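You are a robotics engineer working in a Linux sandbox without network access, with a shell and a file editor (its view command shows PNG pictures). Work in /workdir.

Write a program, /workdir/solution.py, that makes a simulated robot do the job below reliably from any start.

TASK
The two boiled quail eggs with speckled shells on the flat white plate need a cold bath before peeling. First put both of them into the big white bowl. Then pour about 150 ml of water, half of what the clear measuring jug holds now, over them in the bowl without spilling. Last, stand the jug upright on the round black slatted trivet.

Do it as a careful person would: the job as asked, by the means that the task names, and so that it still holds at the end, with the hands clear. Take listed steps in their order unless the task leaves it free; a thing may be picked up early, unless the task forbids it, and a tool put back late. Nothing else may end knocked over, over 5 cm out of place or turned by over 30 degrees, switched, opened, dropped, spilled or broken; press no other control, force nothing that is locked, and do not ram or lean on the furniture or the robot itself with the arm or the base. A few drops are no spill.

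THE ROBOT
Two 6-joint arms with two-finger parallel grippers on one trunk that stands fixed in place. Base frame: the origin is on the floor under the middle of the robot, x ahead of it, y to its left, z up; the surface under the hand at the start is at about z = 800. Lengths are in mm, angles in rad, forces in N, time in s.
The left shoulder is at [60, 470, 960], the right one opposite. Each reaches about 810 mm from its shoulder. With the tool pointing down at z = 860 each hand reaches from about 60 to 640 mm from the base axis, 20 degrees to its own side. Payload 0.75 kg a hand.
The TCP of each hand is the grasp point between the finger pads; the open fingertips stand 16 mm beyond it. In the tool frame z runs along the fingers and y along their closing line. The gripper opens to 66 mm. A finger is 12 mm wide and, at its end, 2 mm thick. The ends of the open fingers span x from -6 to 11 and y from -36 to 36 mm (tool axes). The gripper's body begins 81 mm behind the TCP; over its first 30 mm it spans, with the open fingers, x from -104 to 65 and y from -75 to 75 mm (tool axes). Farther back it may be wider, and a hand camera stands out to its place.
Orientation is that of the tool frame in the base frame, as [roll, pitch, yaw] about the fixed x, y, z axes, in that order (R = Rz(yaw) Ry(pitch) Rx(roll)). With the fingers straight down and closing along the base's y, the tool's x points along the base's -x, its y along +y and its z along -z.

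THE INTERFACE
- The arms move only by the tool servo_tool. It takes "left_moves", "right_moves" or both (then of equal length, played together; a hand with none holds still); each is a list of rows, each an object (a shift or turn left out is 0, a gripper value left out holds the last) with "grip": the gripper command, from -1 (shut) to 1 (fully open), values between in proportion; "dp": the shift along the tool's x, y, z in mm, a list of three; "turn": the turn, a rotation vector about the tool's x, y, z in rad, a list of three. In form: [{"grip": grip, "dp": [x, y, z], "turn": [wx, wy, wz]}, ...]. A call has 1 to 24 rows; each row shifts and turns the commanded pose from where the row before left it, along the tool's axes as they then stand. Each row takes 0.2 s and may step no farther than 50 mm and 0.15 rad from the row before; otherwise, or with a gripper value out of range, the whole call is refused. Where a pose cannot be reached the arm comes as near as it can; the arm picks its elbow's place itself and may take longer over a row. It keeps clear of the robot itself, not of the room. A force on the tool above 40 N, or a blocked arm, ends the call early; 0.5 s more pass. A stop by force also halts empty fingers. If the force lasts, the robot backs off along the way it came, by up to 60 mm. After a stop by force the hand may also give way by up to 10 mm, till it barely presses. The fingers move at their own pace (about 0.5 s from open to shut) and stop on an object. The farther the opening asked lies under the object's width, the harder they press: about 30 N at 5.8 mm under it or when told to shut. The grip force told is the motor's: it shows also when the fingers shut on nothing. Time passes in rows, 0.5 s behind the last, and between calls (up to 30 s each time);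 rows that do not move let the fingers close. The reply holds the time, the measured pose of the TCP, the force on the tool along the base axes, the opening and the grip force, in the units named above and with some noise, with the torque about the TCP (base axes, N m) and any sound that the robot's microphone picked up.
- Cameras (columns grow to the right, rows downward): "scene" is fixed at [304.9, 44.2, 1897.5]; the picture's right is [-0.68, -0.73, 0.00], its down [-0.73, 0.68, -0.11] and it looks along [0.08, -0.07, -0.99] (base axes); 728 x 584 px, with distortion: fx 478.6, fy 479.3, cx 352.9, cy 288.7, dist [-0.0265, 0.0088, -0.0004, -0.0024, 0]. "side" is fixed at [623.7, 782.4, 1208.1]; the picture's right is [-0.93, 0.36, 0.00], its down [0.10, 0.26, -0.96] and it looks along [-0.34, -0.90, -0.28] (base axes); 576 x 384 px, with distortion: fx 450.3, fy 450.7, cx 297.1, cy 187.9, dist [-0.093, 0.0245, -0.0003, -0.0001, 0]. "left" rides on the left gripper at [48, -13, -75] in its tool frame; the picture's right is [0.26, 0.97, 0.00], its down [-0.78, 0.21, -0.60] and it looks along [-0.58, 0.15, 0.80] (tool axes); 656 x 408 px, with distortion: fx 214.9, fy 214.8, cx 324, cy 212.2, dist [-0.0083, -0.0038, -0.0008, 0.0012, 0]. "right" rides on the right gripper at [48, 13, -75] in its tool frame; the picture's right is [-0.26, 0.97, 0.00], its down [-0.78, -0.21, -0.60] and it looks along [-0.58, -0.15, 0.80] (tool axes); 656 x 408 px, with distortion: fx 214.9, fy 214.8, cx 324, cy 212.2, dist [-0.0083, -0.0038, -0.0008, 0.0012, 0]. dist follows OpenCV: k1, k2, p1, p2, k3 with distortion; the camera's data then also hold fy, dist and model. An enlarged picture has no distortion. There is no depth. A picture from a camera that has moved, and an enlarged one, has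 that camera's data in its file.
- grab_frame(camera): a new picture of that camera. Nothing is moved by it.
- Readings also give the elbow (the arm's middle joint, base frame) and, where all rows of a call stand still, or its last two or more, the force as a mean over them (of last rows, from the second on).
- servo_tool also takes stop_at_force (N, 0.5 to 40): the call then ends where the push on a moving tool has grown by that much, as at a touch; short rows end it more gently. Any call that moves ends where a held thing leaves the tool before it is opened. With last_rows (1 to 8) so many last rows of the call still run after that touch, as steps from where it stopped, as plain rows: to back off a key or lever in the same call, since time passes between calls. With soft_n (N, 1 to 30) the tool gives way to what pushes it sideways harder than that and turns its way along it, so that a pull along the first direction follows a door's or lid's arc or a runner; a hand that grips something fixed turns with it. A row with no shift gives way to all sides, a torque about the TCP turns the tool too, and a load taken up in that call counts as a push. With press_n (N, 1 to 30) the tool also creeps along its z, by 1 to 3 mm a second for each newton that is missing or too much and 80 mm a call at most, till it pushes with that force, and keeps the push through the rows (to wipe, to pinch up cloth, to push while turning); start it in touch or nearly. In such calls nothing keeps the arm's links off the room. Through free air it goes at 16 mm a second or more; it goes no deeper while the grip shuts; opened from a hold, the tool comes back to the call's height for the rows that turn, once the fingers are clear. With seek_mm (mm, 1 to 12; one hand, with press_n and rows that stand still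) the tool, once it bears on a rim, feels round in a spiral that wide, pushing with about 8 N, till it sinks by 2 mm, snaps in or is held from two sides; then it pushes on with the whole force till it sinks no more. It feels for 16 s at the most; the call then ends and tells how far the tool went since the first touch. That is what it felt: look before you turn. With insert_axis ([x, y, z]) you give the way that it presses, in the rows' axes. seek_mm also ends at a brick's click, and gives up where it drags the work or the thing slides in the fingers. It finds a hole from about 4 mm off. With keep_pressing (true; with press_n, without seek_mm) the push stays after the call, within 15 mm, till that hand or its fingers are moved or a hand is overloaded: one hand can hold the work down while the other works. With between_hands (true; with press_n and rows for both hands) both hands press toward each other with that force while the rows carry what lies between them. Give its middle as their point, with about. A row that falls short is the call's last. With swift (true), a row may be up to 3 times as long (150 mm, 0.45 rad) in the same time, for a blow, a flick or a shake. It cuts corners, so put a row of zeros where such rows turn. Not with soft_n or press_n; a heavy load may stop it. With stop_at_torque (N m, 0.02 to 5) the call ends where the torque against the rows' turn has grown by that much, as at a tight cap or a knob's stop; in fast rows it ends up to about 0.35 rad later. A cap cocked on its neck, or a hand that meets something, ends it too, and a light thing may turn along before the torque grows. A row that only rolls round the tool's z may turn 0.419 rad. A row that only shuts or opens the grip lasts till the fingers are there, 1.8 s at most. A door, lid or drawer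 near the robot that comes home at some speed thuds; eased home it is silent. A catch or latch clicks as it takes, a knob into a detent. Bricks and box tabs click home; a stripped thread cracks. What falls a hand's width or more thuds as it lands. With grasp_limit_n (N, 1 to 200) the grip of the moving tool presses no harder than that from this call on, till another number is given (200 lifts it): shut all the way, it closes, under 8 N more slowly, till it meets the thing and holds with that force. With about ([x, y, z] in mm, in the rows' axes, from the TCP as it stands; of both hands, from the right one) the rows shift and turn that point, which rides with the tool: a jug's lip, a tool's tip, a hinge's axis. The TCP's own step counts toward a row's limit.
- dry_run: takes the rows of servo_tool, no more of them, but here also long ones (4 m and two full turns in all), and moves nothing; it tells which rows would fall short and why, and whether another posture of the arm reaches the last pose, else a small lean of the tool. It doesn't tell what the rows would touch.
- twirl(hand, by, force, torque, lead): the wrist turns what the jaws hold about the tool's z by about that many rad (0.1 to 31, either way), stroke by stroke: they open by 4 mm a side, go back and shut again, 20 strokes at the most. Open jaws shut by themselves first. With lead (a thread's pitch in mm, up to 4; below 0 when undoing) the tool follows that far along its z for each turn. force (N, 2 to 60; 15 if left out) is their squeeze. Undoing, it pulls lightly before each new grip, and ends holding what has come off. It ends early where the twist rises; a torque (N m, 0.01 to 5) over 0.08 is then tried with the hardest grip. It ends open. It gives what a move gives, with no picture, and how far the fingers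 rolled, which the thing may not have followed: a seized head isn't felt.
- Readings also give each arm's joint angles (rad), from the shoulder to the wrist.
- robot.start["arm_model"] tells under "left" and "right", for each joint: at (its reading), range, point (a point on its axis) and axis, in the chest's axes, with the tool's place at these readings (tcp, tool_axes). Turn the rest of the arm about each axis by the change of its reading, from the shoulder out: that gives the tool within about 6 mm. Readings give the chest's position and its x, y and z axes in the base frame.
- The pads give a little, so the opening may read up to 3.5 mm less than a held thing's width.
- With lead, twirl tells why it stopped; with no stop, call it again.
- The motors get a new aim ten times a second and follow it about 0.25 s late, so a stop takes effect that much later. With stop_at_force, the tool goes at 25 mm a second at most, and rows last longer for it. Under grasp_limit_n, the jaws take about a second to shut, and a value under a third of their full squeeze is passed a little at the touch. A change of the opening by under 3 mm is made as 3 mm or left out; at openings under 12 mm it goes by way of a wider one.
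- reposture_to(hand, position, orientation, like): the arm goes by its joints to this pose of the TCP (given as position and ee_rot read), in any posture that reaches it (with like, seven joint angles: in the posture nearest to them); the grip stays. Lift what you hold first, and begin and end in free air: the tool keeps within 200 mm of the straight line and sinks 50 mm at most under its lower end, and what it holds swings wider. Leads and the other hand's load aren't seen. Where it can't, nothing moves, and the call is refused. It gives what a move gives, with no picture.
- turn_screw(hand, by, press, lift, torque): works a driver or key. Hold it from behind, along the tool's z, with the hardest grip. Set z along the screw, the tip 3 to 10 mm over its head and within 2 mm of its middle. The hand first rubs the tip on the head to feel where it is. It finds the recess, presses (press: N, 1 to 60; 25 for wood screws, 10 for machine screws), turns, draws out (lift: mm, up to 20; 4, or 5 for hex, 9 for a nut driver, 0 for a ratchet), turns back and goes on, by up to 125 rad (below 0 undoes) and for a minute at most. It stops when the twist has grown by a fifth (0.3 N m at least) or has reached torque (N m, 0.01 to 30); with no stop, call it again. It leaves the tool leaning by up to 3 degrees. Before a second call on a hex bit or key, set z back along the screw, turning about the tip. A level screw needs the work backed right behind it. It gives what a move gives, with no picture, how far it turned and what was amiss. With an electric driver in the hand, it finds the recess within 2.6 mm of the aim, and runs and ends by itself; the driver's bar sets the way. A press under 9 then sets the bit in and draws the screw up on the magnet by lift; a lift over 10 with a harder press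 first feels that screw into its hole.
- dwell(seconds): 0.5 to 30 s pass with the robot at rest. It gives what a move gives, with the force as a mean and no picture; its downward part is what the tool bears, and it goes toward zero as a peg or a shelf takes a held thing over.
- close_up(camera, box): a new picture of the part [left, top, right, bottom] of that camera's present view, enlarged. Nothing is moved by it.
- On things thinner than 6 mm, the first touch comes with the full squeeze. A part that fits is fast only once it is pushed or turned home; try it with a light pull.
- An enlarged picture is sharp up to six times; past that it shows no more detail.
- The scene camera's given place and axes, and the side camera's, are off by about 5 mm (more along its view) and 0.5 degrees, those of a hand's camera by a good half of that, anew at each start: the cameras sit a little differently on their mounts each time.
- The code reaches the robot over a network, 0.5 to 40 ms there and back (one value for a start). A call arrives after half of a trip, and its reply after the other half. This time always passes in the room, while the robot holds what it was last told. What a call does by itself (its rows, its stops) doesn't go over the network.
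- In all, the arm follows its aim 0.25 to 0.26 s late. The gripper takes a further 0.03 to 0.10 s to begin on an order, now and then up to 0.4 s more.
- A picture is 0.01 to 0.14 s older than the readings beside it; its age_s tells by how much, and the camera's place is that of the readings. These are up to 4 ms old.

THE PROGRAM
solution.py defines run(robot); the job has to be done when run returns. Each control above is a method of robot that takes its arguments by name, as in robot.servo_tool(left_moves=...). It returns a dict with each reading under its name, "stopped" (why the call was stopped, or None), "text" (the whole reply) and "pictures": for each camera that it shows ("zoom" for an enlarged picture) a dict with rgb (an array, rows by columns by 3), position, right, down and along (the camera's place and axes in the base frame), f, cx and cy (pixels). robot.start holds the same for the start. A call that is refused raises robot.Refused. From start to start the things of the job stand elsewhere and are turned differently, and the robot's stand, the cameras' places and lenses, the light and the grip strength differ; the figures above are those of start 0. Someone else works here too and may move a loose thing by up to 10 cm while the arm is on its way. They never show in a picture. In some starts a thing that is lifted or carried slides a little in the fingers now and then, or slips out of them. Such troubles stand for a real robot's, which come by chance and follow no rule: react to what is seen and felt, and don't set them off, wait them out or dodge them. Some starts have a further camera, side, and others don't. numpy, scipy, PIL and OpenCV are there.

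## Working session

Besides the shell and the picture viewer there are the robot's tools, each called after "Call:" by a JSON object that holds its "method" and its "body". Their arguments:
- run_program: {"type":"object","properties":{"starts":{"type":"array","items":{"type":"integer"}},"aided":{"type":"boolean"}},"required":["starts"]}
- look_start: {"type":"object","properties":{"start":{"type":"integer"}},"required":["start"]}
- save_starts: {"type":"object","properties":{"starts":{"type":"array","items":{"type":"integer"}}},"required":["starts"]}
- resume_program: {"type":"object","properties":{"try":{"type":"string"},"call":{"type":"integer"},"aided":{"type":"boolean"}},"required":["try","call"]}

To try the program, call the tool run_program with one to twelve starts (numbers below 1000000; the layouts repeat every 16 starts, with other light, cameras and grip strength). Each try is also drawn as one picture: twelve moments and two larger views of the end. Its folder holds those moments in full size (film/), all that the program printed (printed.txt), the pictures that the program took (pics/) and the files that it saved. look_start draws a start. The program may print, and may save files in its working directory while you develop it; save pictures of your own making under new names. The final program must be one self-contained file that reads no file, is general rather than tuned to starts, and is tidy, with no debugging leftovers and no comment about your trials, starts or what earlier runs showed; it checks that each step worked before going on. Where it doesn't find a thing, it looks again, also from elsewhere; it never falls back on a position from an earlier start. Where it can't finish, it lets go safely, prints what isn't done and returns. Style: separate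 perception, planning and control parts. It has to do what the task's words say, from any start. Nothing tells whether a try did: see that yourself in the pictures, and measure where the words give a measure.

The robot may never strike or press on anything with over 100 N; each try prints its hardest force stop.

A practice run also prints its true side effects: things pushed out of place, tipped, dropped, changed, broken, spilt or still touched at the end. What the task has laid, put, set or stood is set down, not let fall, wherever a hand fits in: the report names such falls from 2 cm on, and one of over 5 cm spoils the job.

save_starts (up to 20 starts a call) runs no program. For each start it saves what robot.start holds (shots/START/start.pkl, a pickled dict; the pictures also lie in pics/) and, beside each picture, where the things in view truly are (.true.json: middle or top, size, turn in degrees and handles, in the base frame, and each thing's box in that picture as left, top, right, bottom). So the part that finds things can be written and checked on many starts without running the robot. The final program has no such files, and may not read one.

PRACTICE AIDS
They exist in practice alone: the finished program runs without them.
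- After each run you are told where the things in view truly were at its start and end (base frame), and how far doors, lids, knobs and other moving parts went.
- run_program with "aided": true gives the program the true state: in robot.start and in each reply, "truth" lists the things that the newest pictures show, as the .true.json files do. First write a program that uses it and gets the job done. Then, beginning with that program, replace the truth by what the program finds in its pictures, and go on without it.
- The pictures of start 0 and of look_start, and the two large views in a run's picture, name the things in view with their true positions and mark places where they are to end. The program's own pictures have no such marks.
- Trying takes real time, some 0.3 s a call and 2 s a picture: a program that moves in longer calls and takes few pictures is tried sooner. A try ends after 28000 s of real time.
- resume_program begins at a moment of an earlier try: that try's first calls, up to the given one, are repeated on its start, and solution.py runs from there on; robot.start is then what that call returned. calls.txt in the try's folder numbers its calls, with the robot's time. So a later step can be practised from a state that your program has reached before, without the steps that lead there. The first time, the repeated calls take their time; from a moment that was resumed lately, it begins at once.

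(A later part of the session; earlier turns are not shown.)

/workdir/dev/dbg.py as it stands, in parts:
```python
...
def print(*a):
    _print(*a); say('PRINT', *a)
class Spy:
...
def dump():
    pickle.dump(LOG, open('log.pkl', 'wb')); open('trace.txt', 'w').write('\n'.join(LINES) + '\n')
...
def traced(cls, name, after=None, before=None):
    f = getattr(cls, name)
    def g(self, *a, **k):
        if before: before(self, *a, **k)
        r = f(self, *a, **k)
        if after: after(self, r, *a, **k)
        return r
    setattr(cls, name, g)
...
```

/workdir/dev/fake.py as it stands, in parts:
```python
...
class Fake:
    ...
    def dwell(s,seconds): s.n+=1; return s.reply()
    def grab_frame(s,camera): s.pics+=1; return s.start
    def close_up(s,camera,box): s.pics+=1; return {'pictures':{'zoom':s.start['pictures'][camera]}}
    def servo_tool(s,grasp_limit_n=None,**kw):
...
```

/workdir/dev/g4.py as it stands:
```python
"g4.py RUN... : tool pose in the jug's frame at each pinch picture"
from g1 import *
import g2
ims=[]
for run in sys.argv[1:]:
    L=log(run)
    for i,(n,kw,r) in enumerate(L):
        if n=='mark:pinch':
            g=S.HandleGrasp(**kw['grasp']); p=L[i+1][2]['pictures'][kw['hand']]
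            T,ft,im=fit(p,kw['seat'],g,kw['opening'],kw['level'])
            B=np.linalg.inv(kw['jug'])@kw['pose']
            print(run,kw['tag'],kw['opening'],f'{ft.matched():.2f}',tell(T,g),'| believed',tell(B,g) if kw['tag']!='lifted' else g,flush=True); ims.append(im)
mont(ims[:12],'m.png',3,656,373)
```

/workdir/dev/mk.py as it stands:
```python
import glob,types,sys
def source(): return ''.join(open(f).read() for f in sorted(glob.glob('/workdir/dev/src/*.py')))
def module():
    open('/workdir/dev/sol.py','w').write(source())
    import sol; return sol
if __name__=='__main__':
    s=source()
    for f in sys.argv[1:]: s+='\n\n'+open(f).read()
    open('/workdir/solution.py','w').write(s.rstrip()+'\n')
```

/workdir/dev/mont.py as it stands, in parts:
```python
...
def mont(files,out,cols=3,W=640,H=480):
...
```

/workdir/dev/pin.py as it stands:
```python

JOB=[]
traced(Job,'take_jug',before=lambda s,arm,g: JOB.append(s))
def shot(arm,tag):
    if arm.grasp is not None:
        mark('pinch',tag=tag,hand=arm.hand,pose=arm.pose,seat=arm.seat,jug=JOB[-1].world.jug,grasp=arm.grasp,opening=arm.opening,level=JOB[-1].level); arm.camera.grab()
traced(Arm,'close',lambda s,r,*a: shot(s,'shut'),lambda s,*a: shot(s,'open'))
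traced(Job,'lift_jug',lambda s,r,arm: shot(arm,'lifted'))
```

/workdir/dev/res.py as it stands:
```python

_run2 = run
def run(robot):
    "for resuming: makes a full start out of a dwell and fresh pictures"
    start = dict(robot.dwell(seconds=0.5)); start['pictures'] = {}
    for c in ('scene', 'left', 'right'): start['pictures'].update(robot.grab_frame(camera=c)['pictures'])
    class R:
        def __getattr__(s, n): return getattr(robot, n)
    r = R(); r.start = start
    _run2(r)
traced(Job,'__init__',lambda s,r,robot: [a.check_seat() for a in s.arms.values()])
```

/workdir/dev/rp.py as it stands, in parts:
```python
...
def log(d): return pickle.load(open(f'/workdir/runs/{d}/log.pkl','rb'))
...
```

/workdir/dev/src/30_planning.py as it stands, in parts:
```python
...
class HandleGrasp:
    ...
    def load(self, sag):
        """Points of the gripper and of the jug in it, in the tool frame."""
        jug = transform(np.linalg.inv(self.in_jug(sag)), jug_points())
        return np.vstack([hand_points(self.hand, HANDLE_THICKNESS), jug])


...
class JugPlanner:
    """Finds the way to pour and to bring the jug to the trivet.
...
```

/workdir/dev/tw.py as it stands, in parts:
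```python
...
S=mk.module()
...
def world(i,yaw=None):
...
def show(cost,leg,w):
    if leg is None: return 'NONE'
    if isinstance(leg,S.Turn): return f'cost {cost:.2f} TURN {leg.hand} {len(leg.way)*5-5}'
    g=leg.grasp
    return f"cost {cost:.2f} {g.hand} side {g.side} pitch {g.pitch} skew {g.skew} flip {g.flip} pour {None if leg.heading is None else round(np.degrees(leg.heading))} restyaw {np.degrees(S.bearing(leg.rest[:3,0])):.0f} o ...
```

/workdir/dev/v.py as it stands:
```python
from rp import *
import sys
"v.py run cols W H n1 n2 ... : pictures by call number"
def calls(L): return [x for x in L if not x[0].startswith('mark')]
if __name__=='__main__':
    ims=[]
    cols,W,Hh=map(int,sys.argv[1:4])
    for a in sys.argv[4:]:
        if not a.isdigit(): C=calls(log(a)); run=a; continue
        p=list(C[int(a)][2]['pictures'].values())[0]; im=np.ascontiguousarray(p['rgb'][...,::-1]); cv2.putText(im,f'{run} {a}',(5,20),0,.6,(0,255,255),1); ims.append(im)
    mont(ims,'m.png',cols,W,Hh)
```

```bash
cd /workdir/dev; cat ../runs/049_start231/trace.txt | head -30; cat ../runs/050_start332/trace.txt | head -30; python g4.py 049_start231 050_start332
```

```text
[1]   seat left True [ 0.3 -1.1  0.2]
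[2]   seat right True [-0.1  1.9 -1. ]
[8] SURVEY bowl [358. -36. 898.] plate [366. 204. 818.] trivet [ 584. -101.  818.] jug [ 330. -305.  800.] -80 eggs [array([378., -64.]), array([340., -19.])] cups 2
[8] PLAN 1.32 HandleGrasp(hand='right', side=1, pitch=0.87, skew=0.0, flip=False) pour 15 rest [ 584. -101.  818.] 20 h 935.0
[11]   error right [-8.3 12.5  5.8] [ 1.7 -4.1  3.1] at [ 186. -218. 1079.]
[11]   content 311
[12]   reach [ 265. -221. 1019.] miss [ 2.7 -0.1 -3.9] [-1.  -0.7  0. ] lag [ 2. -0. -3.] w 28.0
[14]   reach [ 265. -221.  929.] miss [-1.5 -0.5  0.4] [-0.2  0.1  0.1] lag [-1. -1. -4.] w 28.0
[15]   error right [-17.3  20.5   3.4] [ 1.1 -2.6  5.3] at [ 258. -212.  926.]
[15]   content 311
[17]   reach [ 265. -221.  929.] miss [ 0.4 -0.1  2.8] [ 0.6 -0.2 -0.1] lag [ 1. -3. -0.] w 28.0
[18]   error right [-18.3  20.9   4.7] [ 0.4 -3.2  6.2] at [ 264. -220.  928.]
[18]   content 311
[21]   reach [ 304. -214.  896.] miss [-0.1  0.5  0.2] [-0.2  0.  -0.1] lag [ 3.  2. -0.] w 28.0
[24]   closed 9.7
[28]   reach [ 313. -212.  888.] miss [-1.  -2.5 -4.2] [ 0.   0.7 -0.7] lag [ 2. -1. -7.] w 16.7
[31]   closed 9.7
[33]   reach [ 313. -212.  923.] miss [4.1 3.2 2.4] [ 0.1 -1.7  1.1] lag [ 3.  3. 14.] w 10.4
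[35] Traceback (most recent call last):
  File "solution.py", line 2038, in run
    try: _run(Spy(robot))
         ~~~~^^^^^^^^^^^^
  File "solution.py", line 1962, in run
    job.do()
    ~~~~~~^^
  File "solution.py", line 1573, in do
    self.move_jug()
    ~~~~~~~~~~~~~^^
  File "solution.py", line 1768, in move_jug
    self.use_jug(step)
[1]   seat left True [ 0.8  2.1 -2.8]
[2]   seat right True [0.  0.7 3.6]
[8] SURVEY bowl [361.  62. 898.] plate [370. 303. 818.] trivet [622.  28. 818.] jug [ 348. -181.  800.] -23 eggs [array([384.,  75.]), array([335.,  65.])] cups 2
[8] PLAN 3.40 HandleGrasp(hand='right', side=1, pitch=1.08, skew=0.12, flip=False) pour 30 rest [622.  28. 818.] -10 h 935.0
[11]   error right [-7.9  7.5 -1.5] [ 1.5 -3.4 -1.1] at [ 218. -258. 1061.]
[11]   content 291
[12]   reach [ 245. -199. 1008.] miss [ 1.3 -0.4 -5.5] [-0.5  0.2 -0.6] lag [ 1. -0. -4.] w 28.1
[14]   reach [ 245. -199.  918.] miss [ 0.6 -1.1  4.1] [ 0.3 -0.8 -0. ] lag [-0. -3. -1.] w 28.1
[15]   error right [-6.2  0.2 -4.7] [-0.7 -3.6 -3. ] at [ 247. -205.  911.]
[15]   content 291
[18]   reach [ 258. -155.  894.] miss [ 0.8  0.  -0.5] [-0.   0.  -0.1] lag [ 4.  0. -1.] w 27.7
[21]   closed 9.9
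[24]   reach [ 261. -145.  888.] miss [-0.9 -0.4 -0.6] [-0.4  0.   0.2] lag [ 3.  0. -1.] w 16.7
[27]   closed 10.3
[29]   reach [ 261. -145.  923.] miss [5.3 1.6 4.1] [ 0.7 -3.1  0.7] lag [ 4.  1. 15.] w 10.3
[31] Traceback (most recent call last):
  File "solution.py", line 2038, in run
    try: _run(Spy(robot))
         ~~~~^^^^^^^^^^^^
  File "solution.py", line 1962, in run
    job.do()
    ~~~~~~^^
  File "solution.py", line 1573, in do
    self.move_jug()
    ~~~~~~~~~~~~~^^
  File "solution.py", line 1768, in move_jug
    self.use_jug(step)
    ~~~~~~~~~~~~^^^^^^
  File "solution.py", line 1796, in use_jug
    self.pour(arm, leg.heading)
049_start231 open 28.0 0.68 tcp [ -1.2 -13.8  96.3] pitch 0.85 skew 0.02 roll -0.01 | believed tcp [ 0.5 -9.1 95.5] pitch 0.87 skew 0.00 roll 0.00
049_start231 shut 9.7 0.72 tcp [  2.6 -12.2  98. ] pitch 0.83 skew 0.08 roll 0.05 | believed tcp [-0.1 -8.1 95.1] pitch 0.87 skew 0.01 roll 0.00
049_start231 open 16.7 0.61 tcp [ -1.4 -10.4  98.5] pitch 0.86 skew 0.07 roll 0.04 | believed tcp [-2.2  1.4 92.2] pitch 0.88 skew 0.01 roll -0.00
049_start231 shut 9.7 0.60 tcp [  1.2 -10.1  98.3] pitch 0.85 skew 0.06 roll 0.04 | believed tcp [-1.9  2.4 91.7] pitch 0.88 skew 0.00 roll -0.01
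049_start231 lifted 11.2 0.36 tcp [ 3.3  2.8 95.9] pitch 0.82 skew -0.12 roll -0.01 | believed HandleGrasp(hand='right', side=1, pitch=0.87, skew=0.0, flip=False)
050_start332 open 27.7 0.72 tcp [ 2.4 -9.1 92.9] pitch 1.06 skew 0.10 roll -0.00 | believed tcp [  0.6 -10.8  94.1] pitch 1.08 skew 0.12 roll -0.00
050_start332 shut 9.9 0.77 tcp [ 1.6 -2.6 89.7] pitch 1.05 skew 0.04 roll -0.00 | believed tcp [ 1.  -9.6 93.9] pitch 1.08 skew 0.12 roll -0.01
050_start332 open 16.7 0.72 tcp [-0.2  0.7 83.9] pitch 1.05 skew 0.05 roll -0.01 | believed tcp [ 0.7  0.7 88.6] pitch 1.09 skew 0.12 roll 0.00
050_start332 shut 10.3 0.75 tcp [ 1.6 -7.6 87.6] pitch 1.07 skew 0.09 roll 0.00 | believed tcp [ 0.7  1.7 88.7] pitch 1.08 skew 0.12 roll -0.00
050_start332 lifted 10.3 0.36 tcp [ 2.7 -7.  94.8] pitch 1.08 skew -0.09 roll -0.07 | believed HandleGrasp(hand='right', side=1, pitch=1.08, skew=0.12, flip=False)
```

View /workdir/dev/m.png

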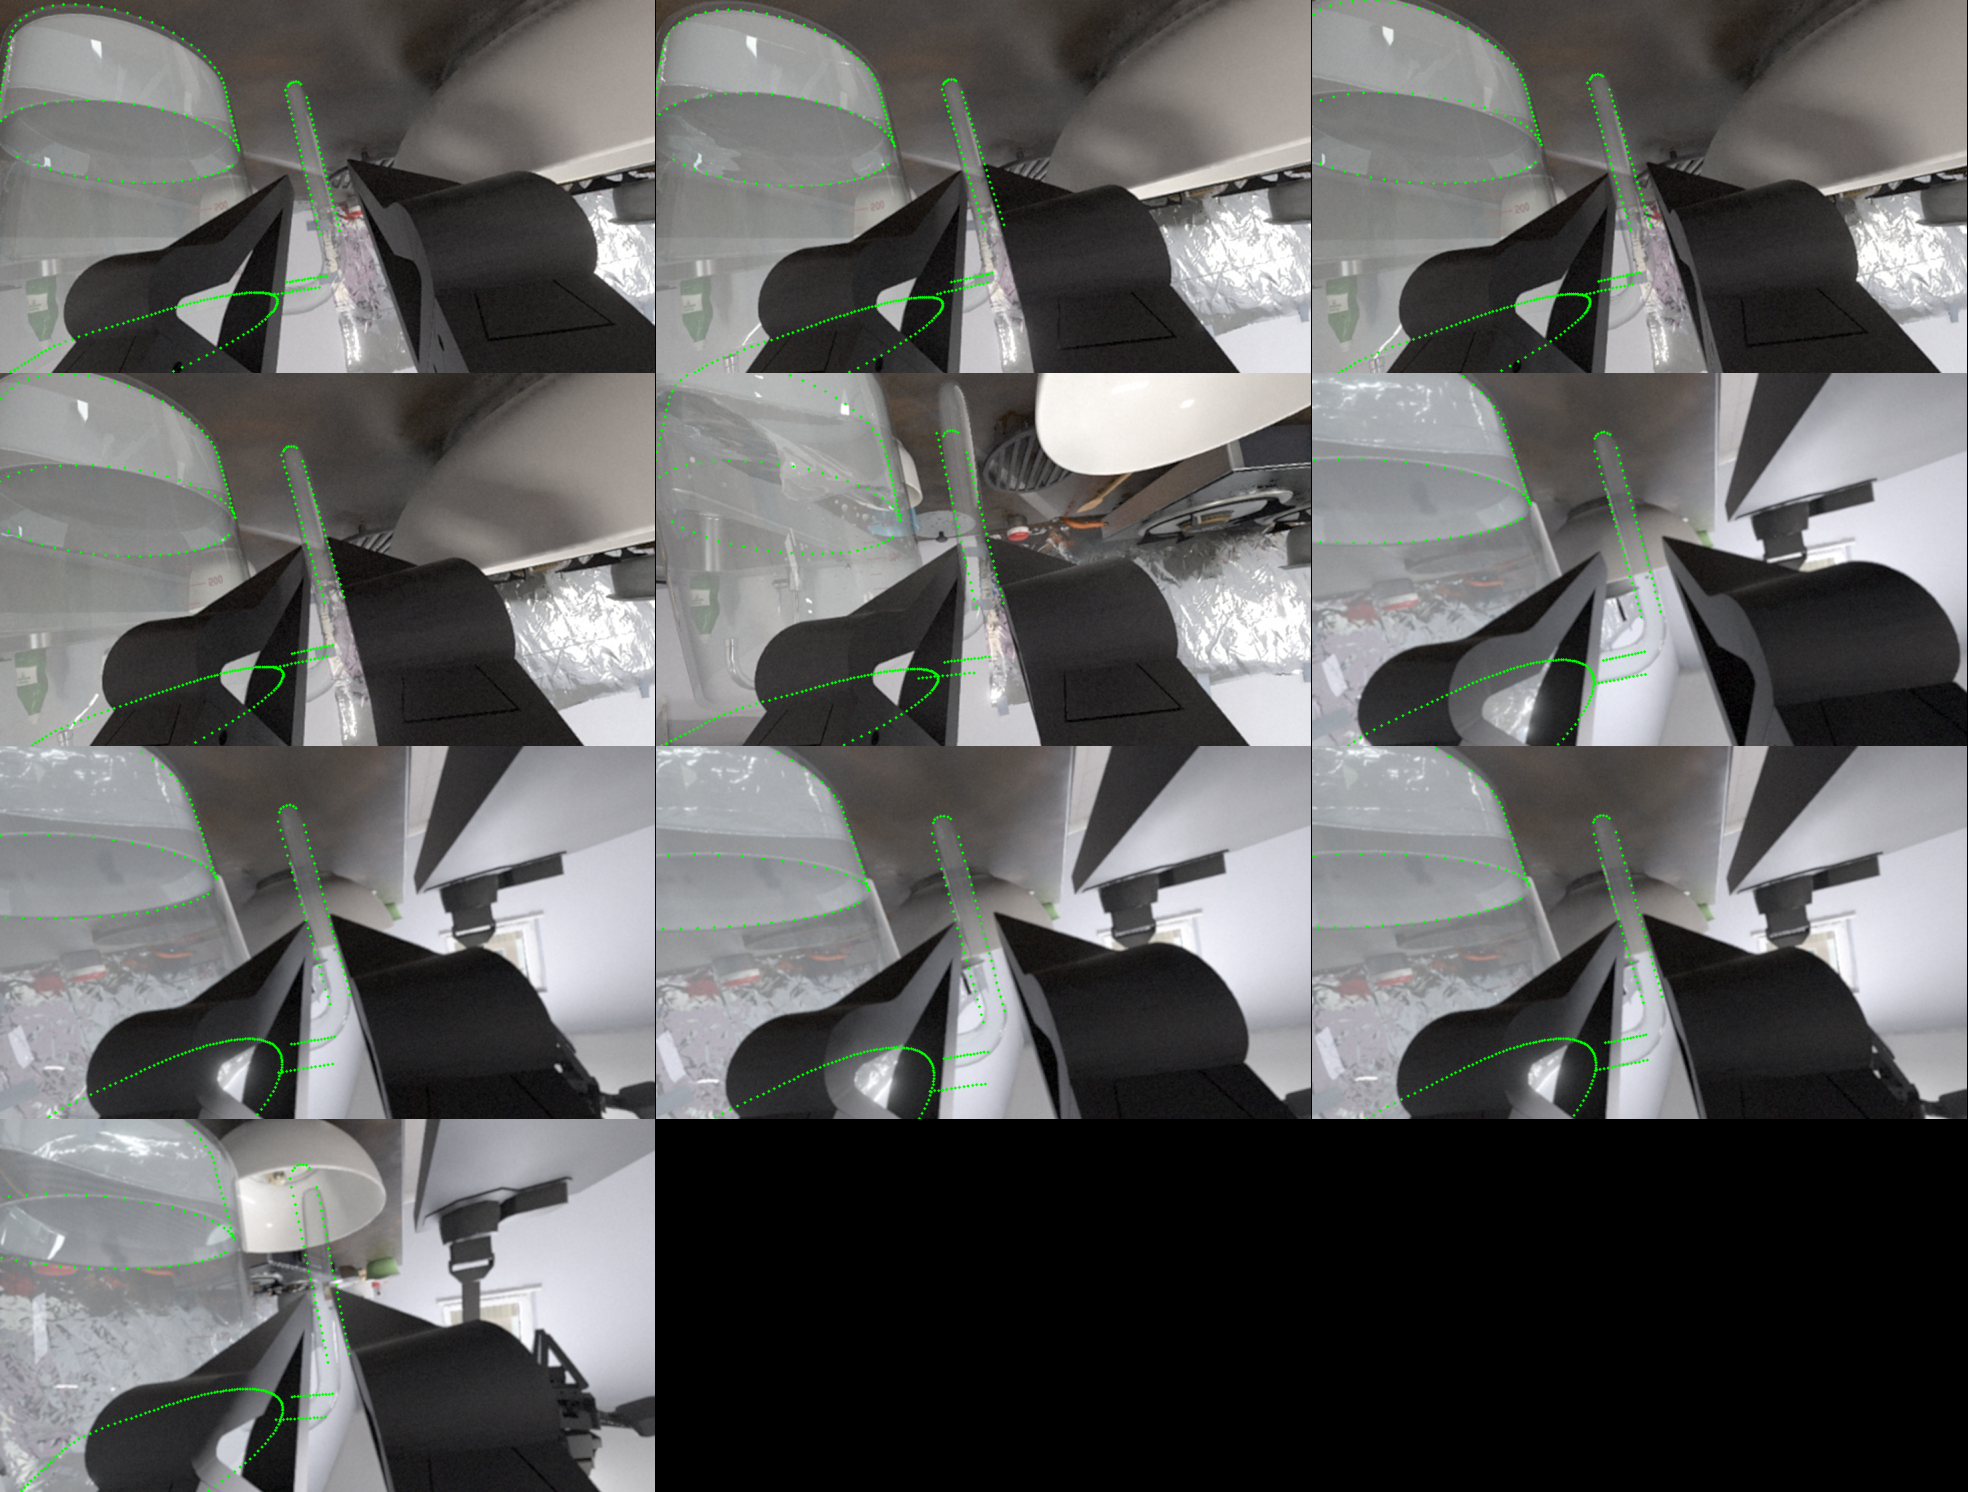

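```bash
cd /workdir/dev; grep -n "HANDLE_RADIUS\|PINCH_HEIGHT" src/*.py; cat t4.py
```

```text
src/00_head.py:26:HANDLE_RADIUS, HANDLE_THICKNESS, HANDLE_WIDTH, HANDLE_END = 94.6, 9.0, 27.0, 30.0
src/00_head.py:27:HANDLE_TOP, HANDLE_TOP_WIDTH, PINCH_HEIGHT = 132.0, 22.0, 88.0
src/20_perception.py:444:    bar, section = np.array([-HANDLE_RADIUS, 0, 0]), np.array([HANDLE_THICKNESS / 2, HANDLE_WIDTH / 2, 1])
src/20_perception.py:449:    handle = [curve - np.outer(curve[:, 2] - PINCH_HEIGHT, (0.05, 0, 0)) for curve in (*sides, end)]
src/30_planning.py:62:    handle = list(itertools.product([-HANDLE_RADIUS - 5], (-11, 11), (35, 60, 85, 110, 130)))
src/30_planning.py:308:        return pose(np.array([-HANDLE_RADIUS, 0, PINCH_HEIGHT]), rot('y', -sag) @ axes)
from tw import *
import time,sys
for i in map(int,sys.argv[1:]):
    w,eye=world(i); t=time.time(); c,l=S.JugPlanner(w,eye,S.SHOULDER_STRENGTH).plan(True)
    print(i,show(c,l,w),round(time.time()-t,1),flush=True)
    if l is not None and l.rest[2,3]<810:
        print('     moved',(l.rest[:3,3]-w.jug[:3,3]).round()); w.jug=l.rest; t=time.time(); c,l=S.JugPlanner(w,eye,S.SHOULDER_STRENGTH).plan(l.heading is None); print('     then',show(c,l,w),round(time.time()-t,1))
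```

```bash
cd /workdir/dev; sed -i 's/= 94.6, 9.0, 27.0, 30.0/= 94.1, 9.0, 27.0, 30.0/; s/= 132.0, 22.0, 88.0/= 132.0, 22.0, 78.0/' src/00_head.py; cat > t4b.py <<'E'
from tw import *
import time,sys
def plan(i):
    w,eye=world(i); c,l=S.JugPlanner(w,eye,S.SHOULDER_STRENGTH).plan(True); return show(c,l,w)
ALL=list(S.HANDLE_GRASPS)
for i in map(int,sys.argv[1:]):
    for h,tw_ in ((88,1),(78,1),(78,0)):
        S.PINCH_HEIGHT=h; S.HANDLE_GRASPS=[g for g in ALL if tw_ or g.skew*g.side<=0]
        print(i,h,tw_,plan(i),flush=True)
E
(timeout 560 python t4b.py 0 1 2 3 4 5 6 7 > a.txt 2>&1 &) ; timeout 560 python t4b.py 8 9 10 11 12 13 14 15 > b.txt 2>&1; sleep 5; cat a.txt b.txt
```

```text
0 88 1 cost 1.87 right side 1 pitch 0.87 skew 0.0 flip True pour 15 restyaw -20 off 0 h 935.0
0 78 1 cost 1.51 right side 1 pitch 0.87 skew 0.0 flip True pour 15 restyaw -10 off 0 h 935.0
0 78 0 cost 1.51 right side 1 pitch 0.87 skew 0.0 flip True pour 15 restyaw -10 off 0 h 935.0
1 88 1 cost 5.46 right side 1 pitch 0.87 skew 0.0 flip False pour None restyaw 0 off 339 h 935.0
1 78 1 cost 6.30 right side 1 pitch 0.87 skew 0.0 flip False pour None restyaw 0 off 339 h 935.0
1 78 0 cost 6.56 right side 1 pitch 0.87 skew 0.0 flip False pour None restyaw 0 off 339 h 935.0
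2 88 1 cost 2.37 right side -1 pitch 0.87 skew 0.0 flip False pour 75 restyaw 80 off 0 h 935.0
2 78 1 cost 2.52 right side -1 pitch 0.87 skew 0.0 flip False pour 75 restyaw 80 off 0 h 935.0
2 78 0 cost 2.52 right side -1 pitch 0.87 skew 0.0 flip False pour 75 restyaw 80 off 0 h 935.0
3 88 1 cost 1.53 right side 1 pitch 0.87 skew 0.0 flip False pour -30 restyaw -10 off 0 h 873.0
3 78 1 cost 2.06 right side -1 pitch 0.87 skew -0.12 flip False pour 135 restyaw 90 off 0 h 873.0
3 78 0 cost 2.16 right side 1 pitch 0.87 skew 0.0 flip False pour -30 restyaw -10 off 0 h 873.0
4 88 1 cost 1.92 right side -1 pitch 0.87 skew 0.0 flip False pour 90 restyaw 60 off 0 h 935.0
4 78 1 cost 2.95 right side -1 pitch 0.87 skew 0.0 flip False pour 90 restyaw 70 off 0 h 935.0
4 78 0 cost 2.95 right side -1 pitch 0.87 skew 0.0 flip False pour 90 restyaw 70 off 0 h 935.0
5 88 1 cost 6.97 right side -1 pitch 0.96 skew 0.0 flip False pour 120 restyaw 30 off 362 h 935.0
5 78 1 cost 6.98 right side -1 pitch 0.87 skew 0.0 flip False pour 120 restyaw 30 off 362 h 935.0
5 78 0 cost 6.98 right side -1 pitch 0.87 skew 0.0 flip False pour 120 restyaw 30 off 362 h 935.0
6 88 1 cost 1.34 right side 1 pitch 0.87 skew 0.0 flip False pour 15 restyaw -30 off 0 h 935.0
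6 78 1 cost 1.65 right side -1 pitch 0.87 skew 0.0 flip False pour 75 restyaw 70 off 0 h 935.0
6 78 0 cost 1.65 right side -1 pitch 0.87 skew 0.0 flip False pour 75 restyaw 70 off 0 h 935.0
8 88 1 cost 1.13 right side -1 pitch 0.87 skew 0.0 flip False pour 75 restyaw 60 off 0 h 935.0
8 78 1 cost 1.46 right side -1 pitch 0.87 skew 0.0 flip False pour 75 restyaw 60 off 0 h 935.0
8 78 0 cost 1.46 right side -1 pitch 0.87 skew 0.0 flip False pour 75 restyaw 60 off 0 h 935.0
9 88 1 cost 3.77 right side 1 pitch 0.96 skew 0.12 flip False pour 15 restyaw 0 off 0 h 873.0
9 78 1 cost 4.13 right side 1 pitch 0.96 skew 0.12 flip False pour 15 restyaw -10 off 0 h 935.0
9 78 0 cost 6.83 TURN right 45
10 88 1 cost 2.79 right side -1 pitch 0.87 skew 0.0 flip False pour 75 restyaw 70 off 0 h 935.0
10 78 1 cost 4.58 right side -1 pitch 0.96 skew 0.12 flip True pour 165 restyaw 120 off 0 h 873.0
10 78 0 cost 4.58 right side -1 pitch 0.96 skew 0.12 flip True pour 165 restyaw 120 off 0 h 873.0
11 88 1 cost 1.45 right side 1 pitch 0.87 skew 0.0 flip False pour -30 restyaw 0 off 0 h 935.0
11 78 1 cost 1.51 right side 1 pitch 0.87 skew 0.0 flip False pour -30 restyaw 0 off 0 h 935.0
11 78 0 cost 1.51 right side 1 pitch 0.87 skew 0.0 flip False pour -30 restyaw 0 off 0 h 935.0
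12 88 1 cost 3.29 right side 1 pitch 1.08 skew 0.12 flip False pour 30 restyaw -10 off 0 h 935.0
12 78 1 cost 3.48 right side 1 pitch 0.96 skew 0.12 flip False pour 30 restyaw -10 off 0 h 873.0
12 78 0 cost 6.99 TURN right 60
13 88 1 cost 5.13 right side 1 pitch 0.87 skew 0.0 flip False pour None restyaw 0 off 384 h 935.0
13 78 1 cost 6.10 right side 1 pitch 0.87 skew 0.0 flip False pour None restyaw 0 off 384 h 935.0
13 78 0 cost 6.10 right side 1 pitch 0.87 skew 0.0 flip False pour None restyaw 0 off 384 h 935.0
14 88 1 cost 0.74 right side -1 pitch 0.96 skew 0.0 flip False pour 90 restyaw 90 off 0 h 935.0
14 78 1 cost 0.69 right side -1 pitch 0.96 skew 0.0 flip False pour 90 restyaw 90 off 0 h 935.0
14 78 0 cost 0.69 right side -1 pitch 0.96 skew 0.0 flip False pour 90 restyaw 90 off 0 h 935.0
15 88 1 cost 0.64 right side -1 pitch 0.96 skew 0.0 flip False pour 90 restyaw 90 off 0 h 935.0
15 78 1 cost 0.64 right side -1 pitch 0.96 skew 0.0 flip False pour 90 restyaw 90 off 0 h 935.0
15 78 0 cost 0.64 right side -1 pitch 0.96 skew 0.0 flip False pour 90 restyaw 90 off 0 h 935.0
```

```bash
cd /workdir/dev; cat a.txt | tail -3; pkill -f t4b.py; sed -i 's/= 94.1, 9.0, 27.0, 30.0/= 94.2, 9.0, 27.0, 30.0/; s/= 132.0, 22.0, 78.0/= 132.0, 22.0, 80.0/' src/00_head.py; cat > stop.py <<'E'

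def enough(s,*a): dump(); raise SystemExit
traced(Job,'pour',before=enough)
E
python mk.py dbg.py pin.py stop.py res.py
```

```text
7 88 1 cost 1.15 right side 1 pitch 0.87 skew 0.0 flip False pour -30 restyaw 20 off 0 h 935.0
7 78 1 cost 1.20 right side 1 pitch 0.87 skew 0.0 flip False pour -30 restyaw 20 off 0 h 935.0
7 78 0 cost 1.20 right side 1 pitch 0.87 skew 0.0 flip False pour -30 restyaw 20 off 0 h 935.0
```

Call:
{"method": "resume_program", "body": {"try": "036_start231", "call": 68}}

```text
start 231: the program ran to its end; ended at 139 s after 39 calls; force stops 0; side effects: jug is still touched; picture: runs/051_start231/film.png
truly, at the start (base frame, mm): quail egg middle [379.0, 195.0, 819.0], turned -173.0 degrees; serving bowl middle [370.0, -40.0, 850.0], turned -90.0 degrees; quail egg middle [327.0, 177.0, 819.0], turned -141.0 degrees; measuring jug middle [336.0, -295.0, 872.0], turned 100.0 degrees; trivet middle [598.0, -108.0, 809.0], turned -1.0 degrees; side plate middle [380.0, 200.0, 810.0], turned -90.0 degrees; cup of peas middle [530.0, -340.0, 838.0], turned -90.0 degrees; right burner knob middle [539.0, 332.0, 851.0], turned to 0.0 degrees (shut 0.0, open 160.0)
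truly, at the end (base frame, mm): quail egg middle [390.0, -68.0, 821.0], turned -45.0 degrees; serving bowl middle [370.0, -40.0, 850.0], turned -90.0 degrees; quail egg middle [352.0, -22.0, 821.0], turned 120.0 degrees; measuring jug middle [354.0, -294.0, 1001.0], turned 100.0 degrees; trivet middle [598.0, -108.0, 809.0], turned -1.0 degrees; cup of peas middle [530.0, -340.0, 838.0], turned -90.0 degrees; cup of sweetcorn middle [655.0, -385.0, 838.0], turned -90.0 degrees
truly, parts that move: right burner knob turns from 0 (shut) to 160 (open) degrees: 0 at the start, 0 to 0 on the way, 0 at the end
```

```bash
cd /workdir/dev; cat ../runs/051_start231/trace.txt | head -30;  python g4.py 051_start231
```

```text
[1]   seat left True [ 0.2 -1.2  0.3]
[2]   seat right True [-0.2  1.8 -1.1]
[8] SURVEY bowl [358. -36. 898.] plate [366. 204. 818.] trivet [ 584. -101.  818.] jug [ 330. -305.  800.] -80 eggs [array([378., -64.]), array([340., -19.])] cups 2
[8] PLAN 1.36 HandleGrasp(hand='right', side=1, pitch=0.87, skew=0.0, flip=False) pour 15 rest [ 584. -101.  818.] 20 h 935.0
[11]   error right [-8.1 13.8  5.9] [ 1.6 -4.1  2.9] at [ 186. -218. 1071.]
[11]   content 311
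[12]   reach [ 265. -221. 1011.] miss [ 2.2  0.1 -4. ] [-1.  -0.9  0. ] lag [ 2.  0. -3.] w 28.0
[14]   reach [ 265. -221.  921.] miss [-0.1 -0.3  1.7] [ 0.1  0.1 -0.1] lag [ 0. -1. -3.] w 28.0
[15]   error right [-16.3  21.9   2.2] [ 1.  -2.6  4.6] at [ 257. -213.  916.]
[15]   content 311
[17]   reach [ 265. -221.  921.] miss [ 0.5 -0.5  2.6] [ 0.5 -0.2 -0.1] lag [ 2. -3.  3.] w 28.0
[18]   error right [-16.5  21.3   1. ] [ 0.6 -2.3  5.3] at [ 265. -221.  917.]
[18]   content 311
[21]   reach [ 304. -214.  888.] miss [-0.   0.8  0.7] [ 0.2 -0.1 -0.1] lag [4. 2. 1.] w 28.0
[24]   closed 9.7
[28]   reach [ 313. -213.  880.] miss [-2.3 -2.4 -6. ] [ 0.3  1.  -1. ] lag [ 1. -1. -9.] w 16.7
[31]   closed 9.9
[33]   reach [ 313. -213.  915.] miss [4.6 3.1 3.1] [ 0.  -2.1  1.3] lag [ 4.  3. 14.] w 10.2
051_start231 open 28.0 0.71 tcp [ -0.2 -13.9  89.2] pitch 0.86 skew 0.02 roll 0.01 | believed tcp [ 0.8 -9.3 87. ] pitch 0.87 skew -0.00 roll -0.00
051_start231 shut 9.7 0.68 tcp [  0.6 -16.7  92.4] pitch 0.86 skew 0.05 roll -0.00 | believed tcp [ 0.6 -8.1 87.3] pitch 0.87 skew 0.00 roll 0.00
051_start231 open 16.7 0.72 tcp [ -0.5 -15.3  90.6] pitch 0.88 skew 0.07 roll -0.01 | believed tcp [-1.9  2.7 86. ] pitch 0.89 skew 0.01 roll -0.01
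051_start231 shut 9.9 0.62 tcp [  0.8 -13.8  89. ] pitch 0.89 skew 0.06 roll 0.03 | believed tcp [-3.4  2.9 84.6] pitch 0.89 skew 0.01 roll 0.01
051_start231 lifted 10.4 0.39 tcp [ 2.8 -9.3 90.1] pitch 0.81 skew -0.04 roll -0.05 | believed HandleGrasp(hand='right', side=1, pitch=0.87, skew=0.0, flip=False)
```

View /workdir/dev/m.png

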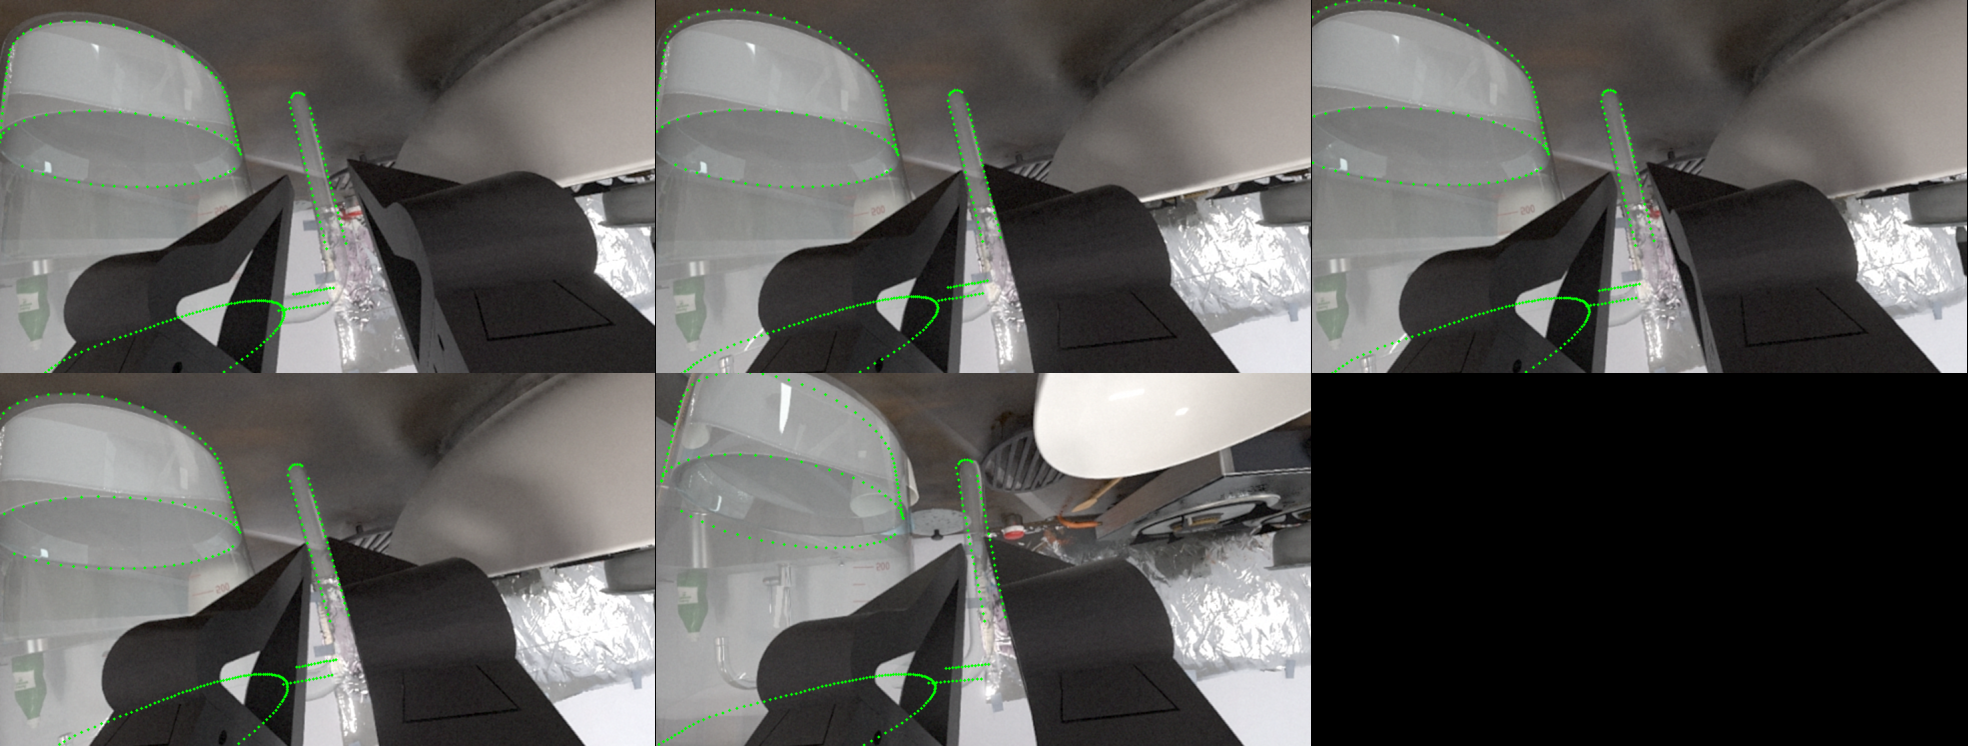

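```bash
cd /workdir/dev; cat ../runs/051_start231/calls.txt | sed -n '66,100p' | tr '\n' ';'; ls ../runs/051_start231/pics | head -30; ls ../runs/036_start231/pics | head -5; ls ../runs/037_start332/pics | head -5; python - <<'E'
from v import *
L=log('036_start231'); 
for k,p in L[0][2]['pictures'].items(): print(k,p['position'],p['along'])
E
```

```text
66 88.0 s servo_tool;67 88.8 s servo_tool;68 92.8 s servo_tool;69 93.8 s dwell;70 93.8 s grab_frame;71 93.8 s grab_frame;72 93.9 s grab_frame;73 93.9 s grab_frame;74 94.1 s grab_frame;75 94.3 s grab_frame;76 95.4 s close_up;77 95.6 s close_up;78 95.9 s close_up;79 95.9 s close_up;80 96.0 s close_up;81 98.9 s servo_tool;82 104.0 s servo_tool;83 104.0 s grab_frame;84 109.5 s servo_tool;85 111.1 s servo_tool;86 111.8 s servo_tool;87 111.8 s grab_frame;88 117.5 s servo_tool;89 118.4 s servo_tool;90 118.4 s grab_frame;91 124.7 s servo_tool;92 125.8 s servo_tool;93 126.9 s servo_tool;94 126.9 s grab_frame;95 127.8 s servo_tool;96 128.8 s dwell;97 128.8 s grab_frame;98 129.8 s servo_tool;99 130.9 s servo_tool;100 131.8 s servo_tool;087_scene.json
087_scene.png
088_left.json
088_left.png
089_right.json
089_right.png
090_left.json
090_left.png
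091_right.json
091_right.png
092_scene.json
092_scene.png
093_zoom.json
093_zoom.png
094_zoom.json
094_zoom.png
095_zoom.json
095_zoom.png
096_zoom.json
096_zoom.png
097_zoom.json
097_zoom.png
101_right.json
101_right.png
106_right.json
106_right.png
110_right.json
110_right.png
115_right.json
115_right.png
000_left.json
000_left.png
000_right.json
000_right.png
000_scene.json
000_left.json
000_left.png
000_right.json
000_right.png
000_scene.json
scene [ 485.7  -18.  1876. ] [-0.19 -0.02 -0.98]
right [ 216.7 -106.2 1181.5] [ 0.57 -0.16 -0.81]
left [ 232.9   64.3 1180.5] [ 0.57  0.16 -0.8 ]
side [ 643.2  674.6 1330.6] [-0.37 -0.82 -0.42]
```

```bash
cd /workdir/dev; cat > ../solution.py <<'E'
import numpy as np, pickle
def run(robot):
    out=[]
    def tell(tag,r,pics=True):
        p={}
        z=robot.grab_frame(camera='scene'); t=[t for t in z.get('truth',[]) if 'jug' in t['name']]
        print(tag,r['right_position'],r['right_ee_rot'],r['right_grip_width'],r['right_force'],t and (t[0]['centre'],t[0]['yaw']))
        if pics:
            p['right']=robot.grab_frame(camera='right')['pictures']['right']
            for c in ('scene','side'):
                v=robot.grab_frame(camera=c)['pictures'][c] if c=='side' else z['pictures'][c]
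                d=np.array([305,-235,915.])-v['position']; u=v['cx']+v['f']*d@v['right']/(d@v['along']); w=v['cy']+v['f']*d@v['down']/(d@v['along']); s=v['f']*130/(d@v['along'])
                p[c]=robot.close_up(camera=c,box=[int(u-s),int(w-s),int(u+s),int(w+s)])['pictures']['zoom']
        out.append((tag,r,t,p))
    tell('ready',robot.dwell(seconds=0.5),False)
    tell(-28,robot.servo_tool(right_moves=[{'dp':[0,0,6]}]*6))
    for d in range(-24,9,4):
        tell(d,robot.servo_tool(right_moves=[{'dp':[0,0,2]}]*2),d in (-16,-8,8))
    pickle.dump(out,open('out.pkl','wb'))
E
```

```text
(no output)
```

Call:
{"method": "resume_program", "body": {"try": "051_start231", "call": 90, "aided": true}}

```text
start 231: the program ran to its end; ended at 130 s after 38 calls; force stops 0; side effects: jug is still touched; picture: runs/052_start231/film.png
truly, at the start (base frame, mm): quail egg middle [379.0, 195.0, 819.0], turned -173.0 degrees; serving bowl middle [370.0, -40.0, 850.0], turned -90.0 degrees; quail egg middle [327.0, 177.0, 819.0], turned -141.0 degrees; measuring jug middle [336.0, -295.0, 872.0], turned 100.0 degrees; trivet middle [598.0, -108.0, 809.0], turned -1.0 degrees; side plate middle [380.0, 200.0, 810.0], turned -90.0 degrees; cup of peas middle [530.0, -340.0, 838.0], turned -90.0 degrees; right burner knob middle [539.0, 332.0, 851.0], turned to 0.0 degrees (shut 0.0, open 160.0)
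truly, at the end (base frame, mm): quail egg middle [390.0, -68.0, 821.0], turned -45.0 degrees; serving bowl middle [370.0, -40.0, 850.0], turned -90.0 degrees; quail egg middle [352.0, -22.0, 821.0], turned 120.0 degrees; measuring jug middle [346.0, -294.0, 873.0], turned 99.0 degrees; trivet middle [598.0, -108.0, 809.0], turned -1.0 degrees; cup of peas middle [530.0, -340.0, 838.0], turned -90.0 degrees; cup of sweetcorn middle [655.0, -385.0, 838.0], turned -90.0 degrees; side plate middle [380.0, 200.0, 810.0], turned -90.0 degrees
truly, parts that move: right burner knob turns from 0 (shut) to 160 (open) degrees: 0 at the start, 0 to 0 on the way, 0 at the end
ready [281.0, -243.2, 916.5] [-3.115, 0.821, -3.025] 28.0 [4.9, 10.7, -3.7] ([336.0, -295.0, 872.0], 100.0)
-28 [306.7, -244.7, 896.0] [-3.121, 0.827, -3.035] 28.0 [-5.4, -8.0, 4.4] ([336.0, -295.0, 872.0], 100.0)
-24 [309.3, -245.2, 892.4] [-3.115, 0.825, -3.03] 28.0 [-7.1, -8.7, 3.0] ([336.0, -295.0, 872.0], 100.0)
-20 [312.1, -245.2, 889.5] [-3.117, 0.826, -3.032] 28.0 [-6.7, -8.6, 3.5] ([336.0, -295.0, 872.0], 100.0)
-16 [315.5, -244.9, 886.8] [-3.117, 0.826, -3.032] 28.0 [-6.7, -9.8, 3.3] ([336.0, -295.0, 872.0], 100.0)
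-12 [317.8, -244.8, 884.8] [-3.115, 0.826, -3.03] 28.0 [-7.3, -9.5, 2.8] ([336.0, -295.0, 872.0], 100.0)
-8 [320.5, -243.9, 882.2] [-3.119, 0.825, -3.032] 27.9 [-8.9, -9.3, 4.2] ([337.0, -295.0, 872.0], 100.0)
-4 [323.3, -242.9, 881.4] [-3.115, 0.831, -3.023] 28.0 [-10.7, -8.9, 8.3] ([339.0, -294.0, 872.0], 99.0)
0 [326.4, -242.2, 876.8] [-3.122, 0.825, -3.037] 28.0 [-9.3, -9.0, 3.2] ([341.0, -294.0, 873.0], 99.0)
4 [328.9, -242.6, 874.0] [-3.121, 0.826, -3.034] 28.0 [-10.1, -8.1, 4.6] ([344.0, -294.0, 872.0], 99.0)
8 [331.3, -242.1, 871.3] [-3.121, 0.826, -3.035] 28.0 [-9.7, -9.2, 4.9] ([346.0, -294.0, 873.0], 99.0)
```

```bash
cd /workdir/dev; python - <<'E'
from v import *
import pickle
o=pickle.load(open('../runs/052_start231/out.pkl','rb')); ims=[]
for c in ('scene','side','right'):
  for tag,r,t,p in o:
    if p:
        a=p[c]['rgb'][...,::-1]; a=(255*(a/255.)**.6).astype(np.uint8); ims.append(a); print(tag,c,a.shape)
mont(ims,'m.png',4,500,480)
E
```

```text
-28 scene (581, 728, 3)
-16 scene (581, 728, 3)
-8 scene (581, 728, 3)
8 scene (581, 728, 3)
-28 side (384, 576, 3)
-16 side (384, 576, 3)
-8 side (384, 576, 3)
8 side (384, 576, 3)
-28 right (408, 656, 3)
-16 right (408, 656, 3)
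-8 right (408, 656, 3)
8 right (408, 656, 3)
```

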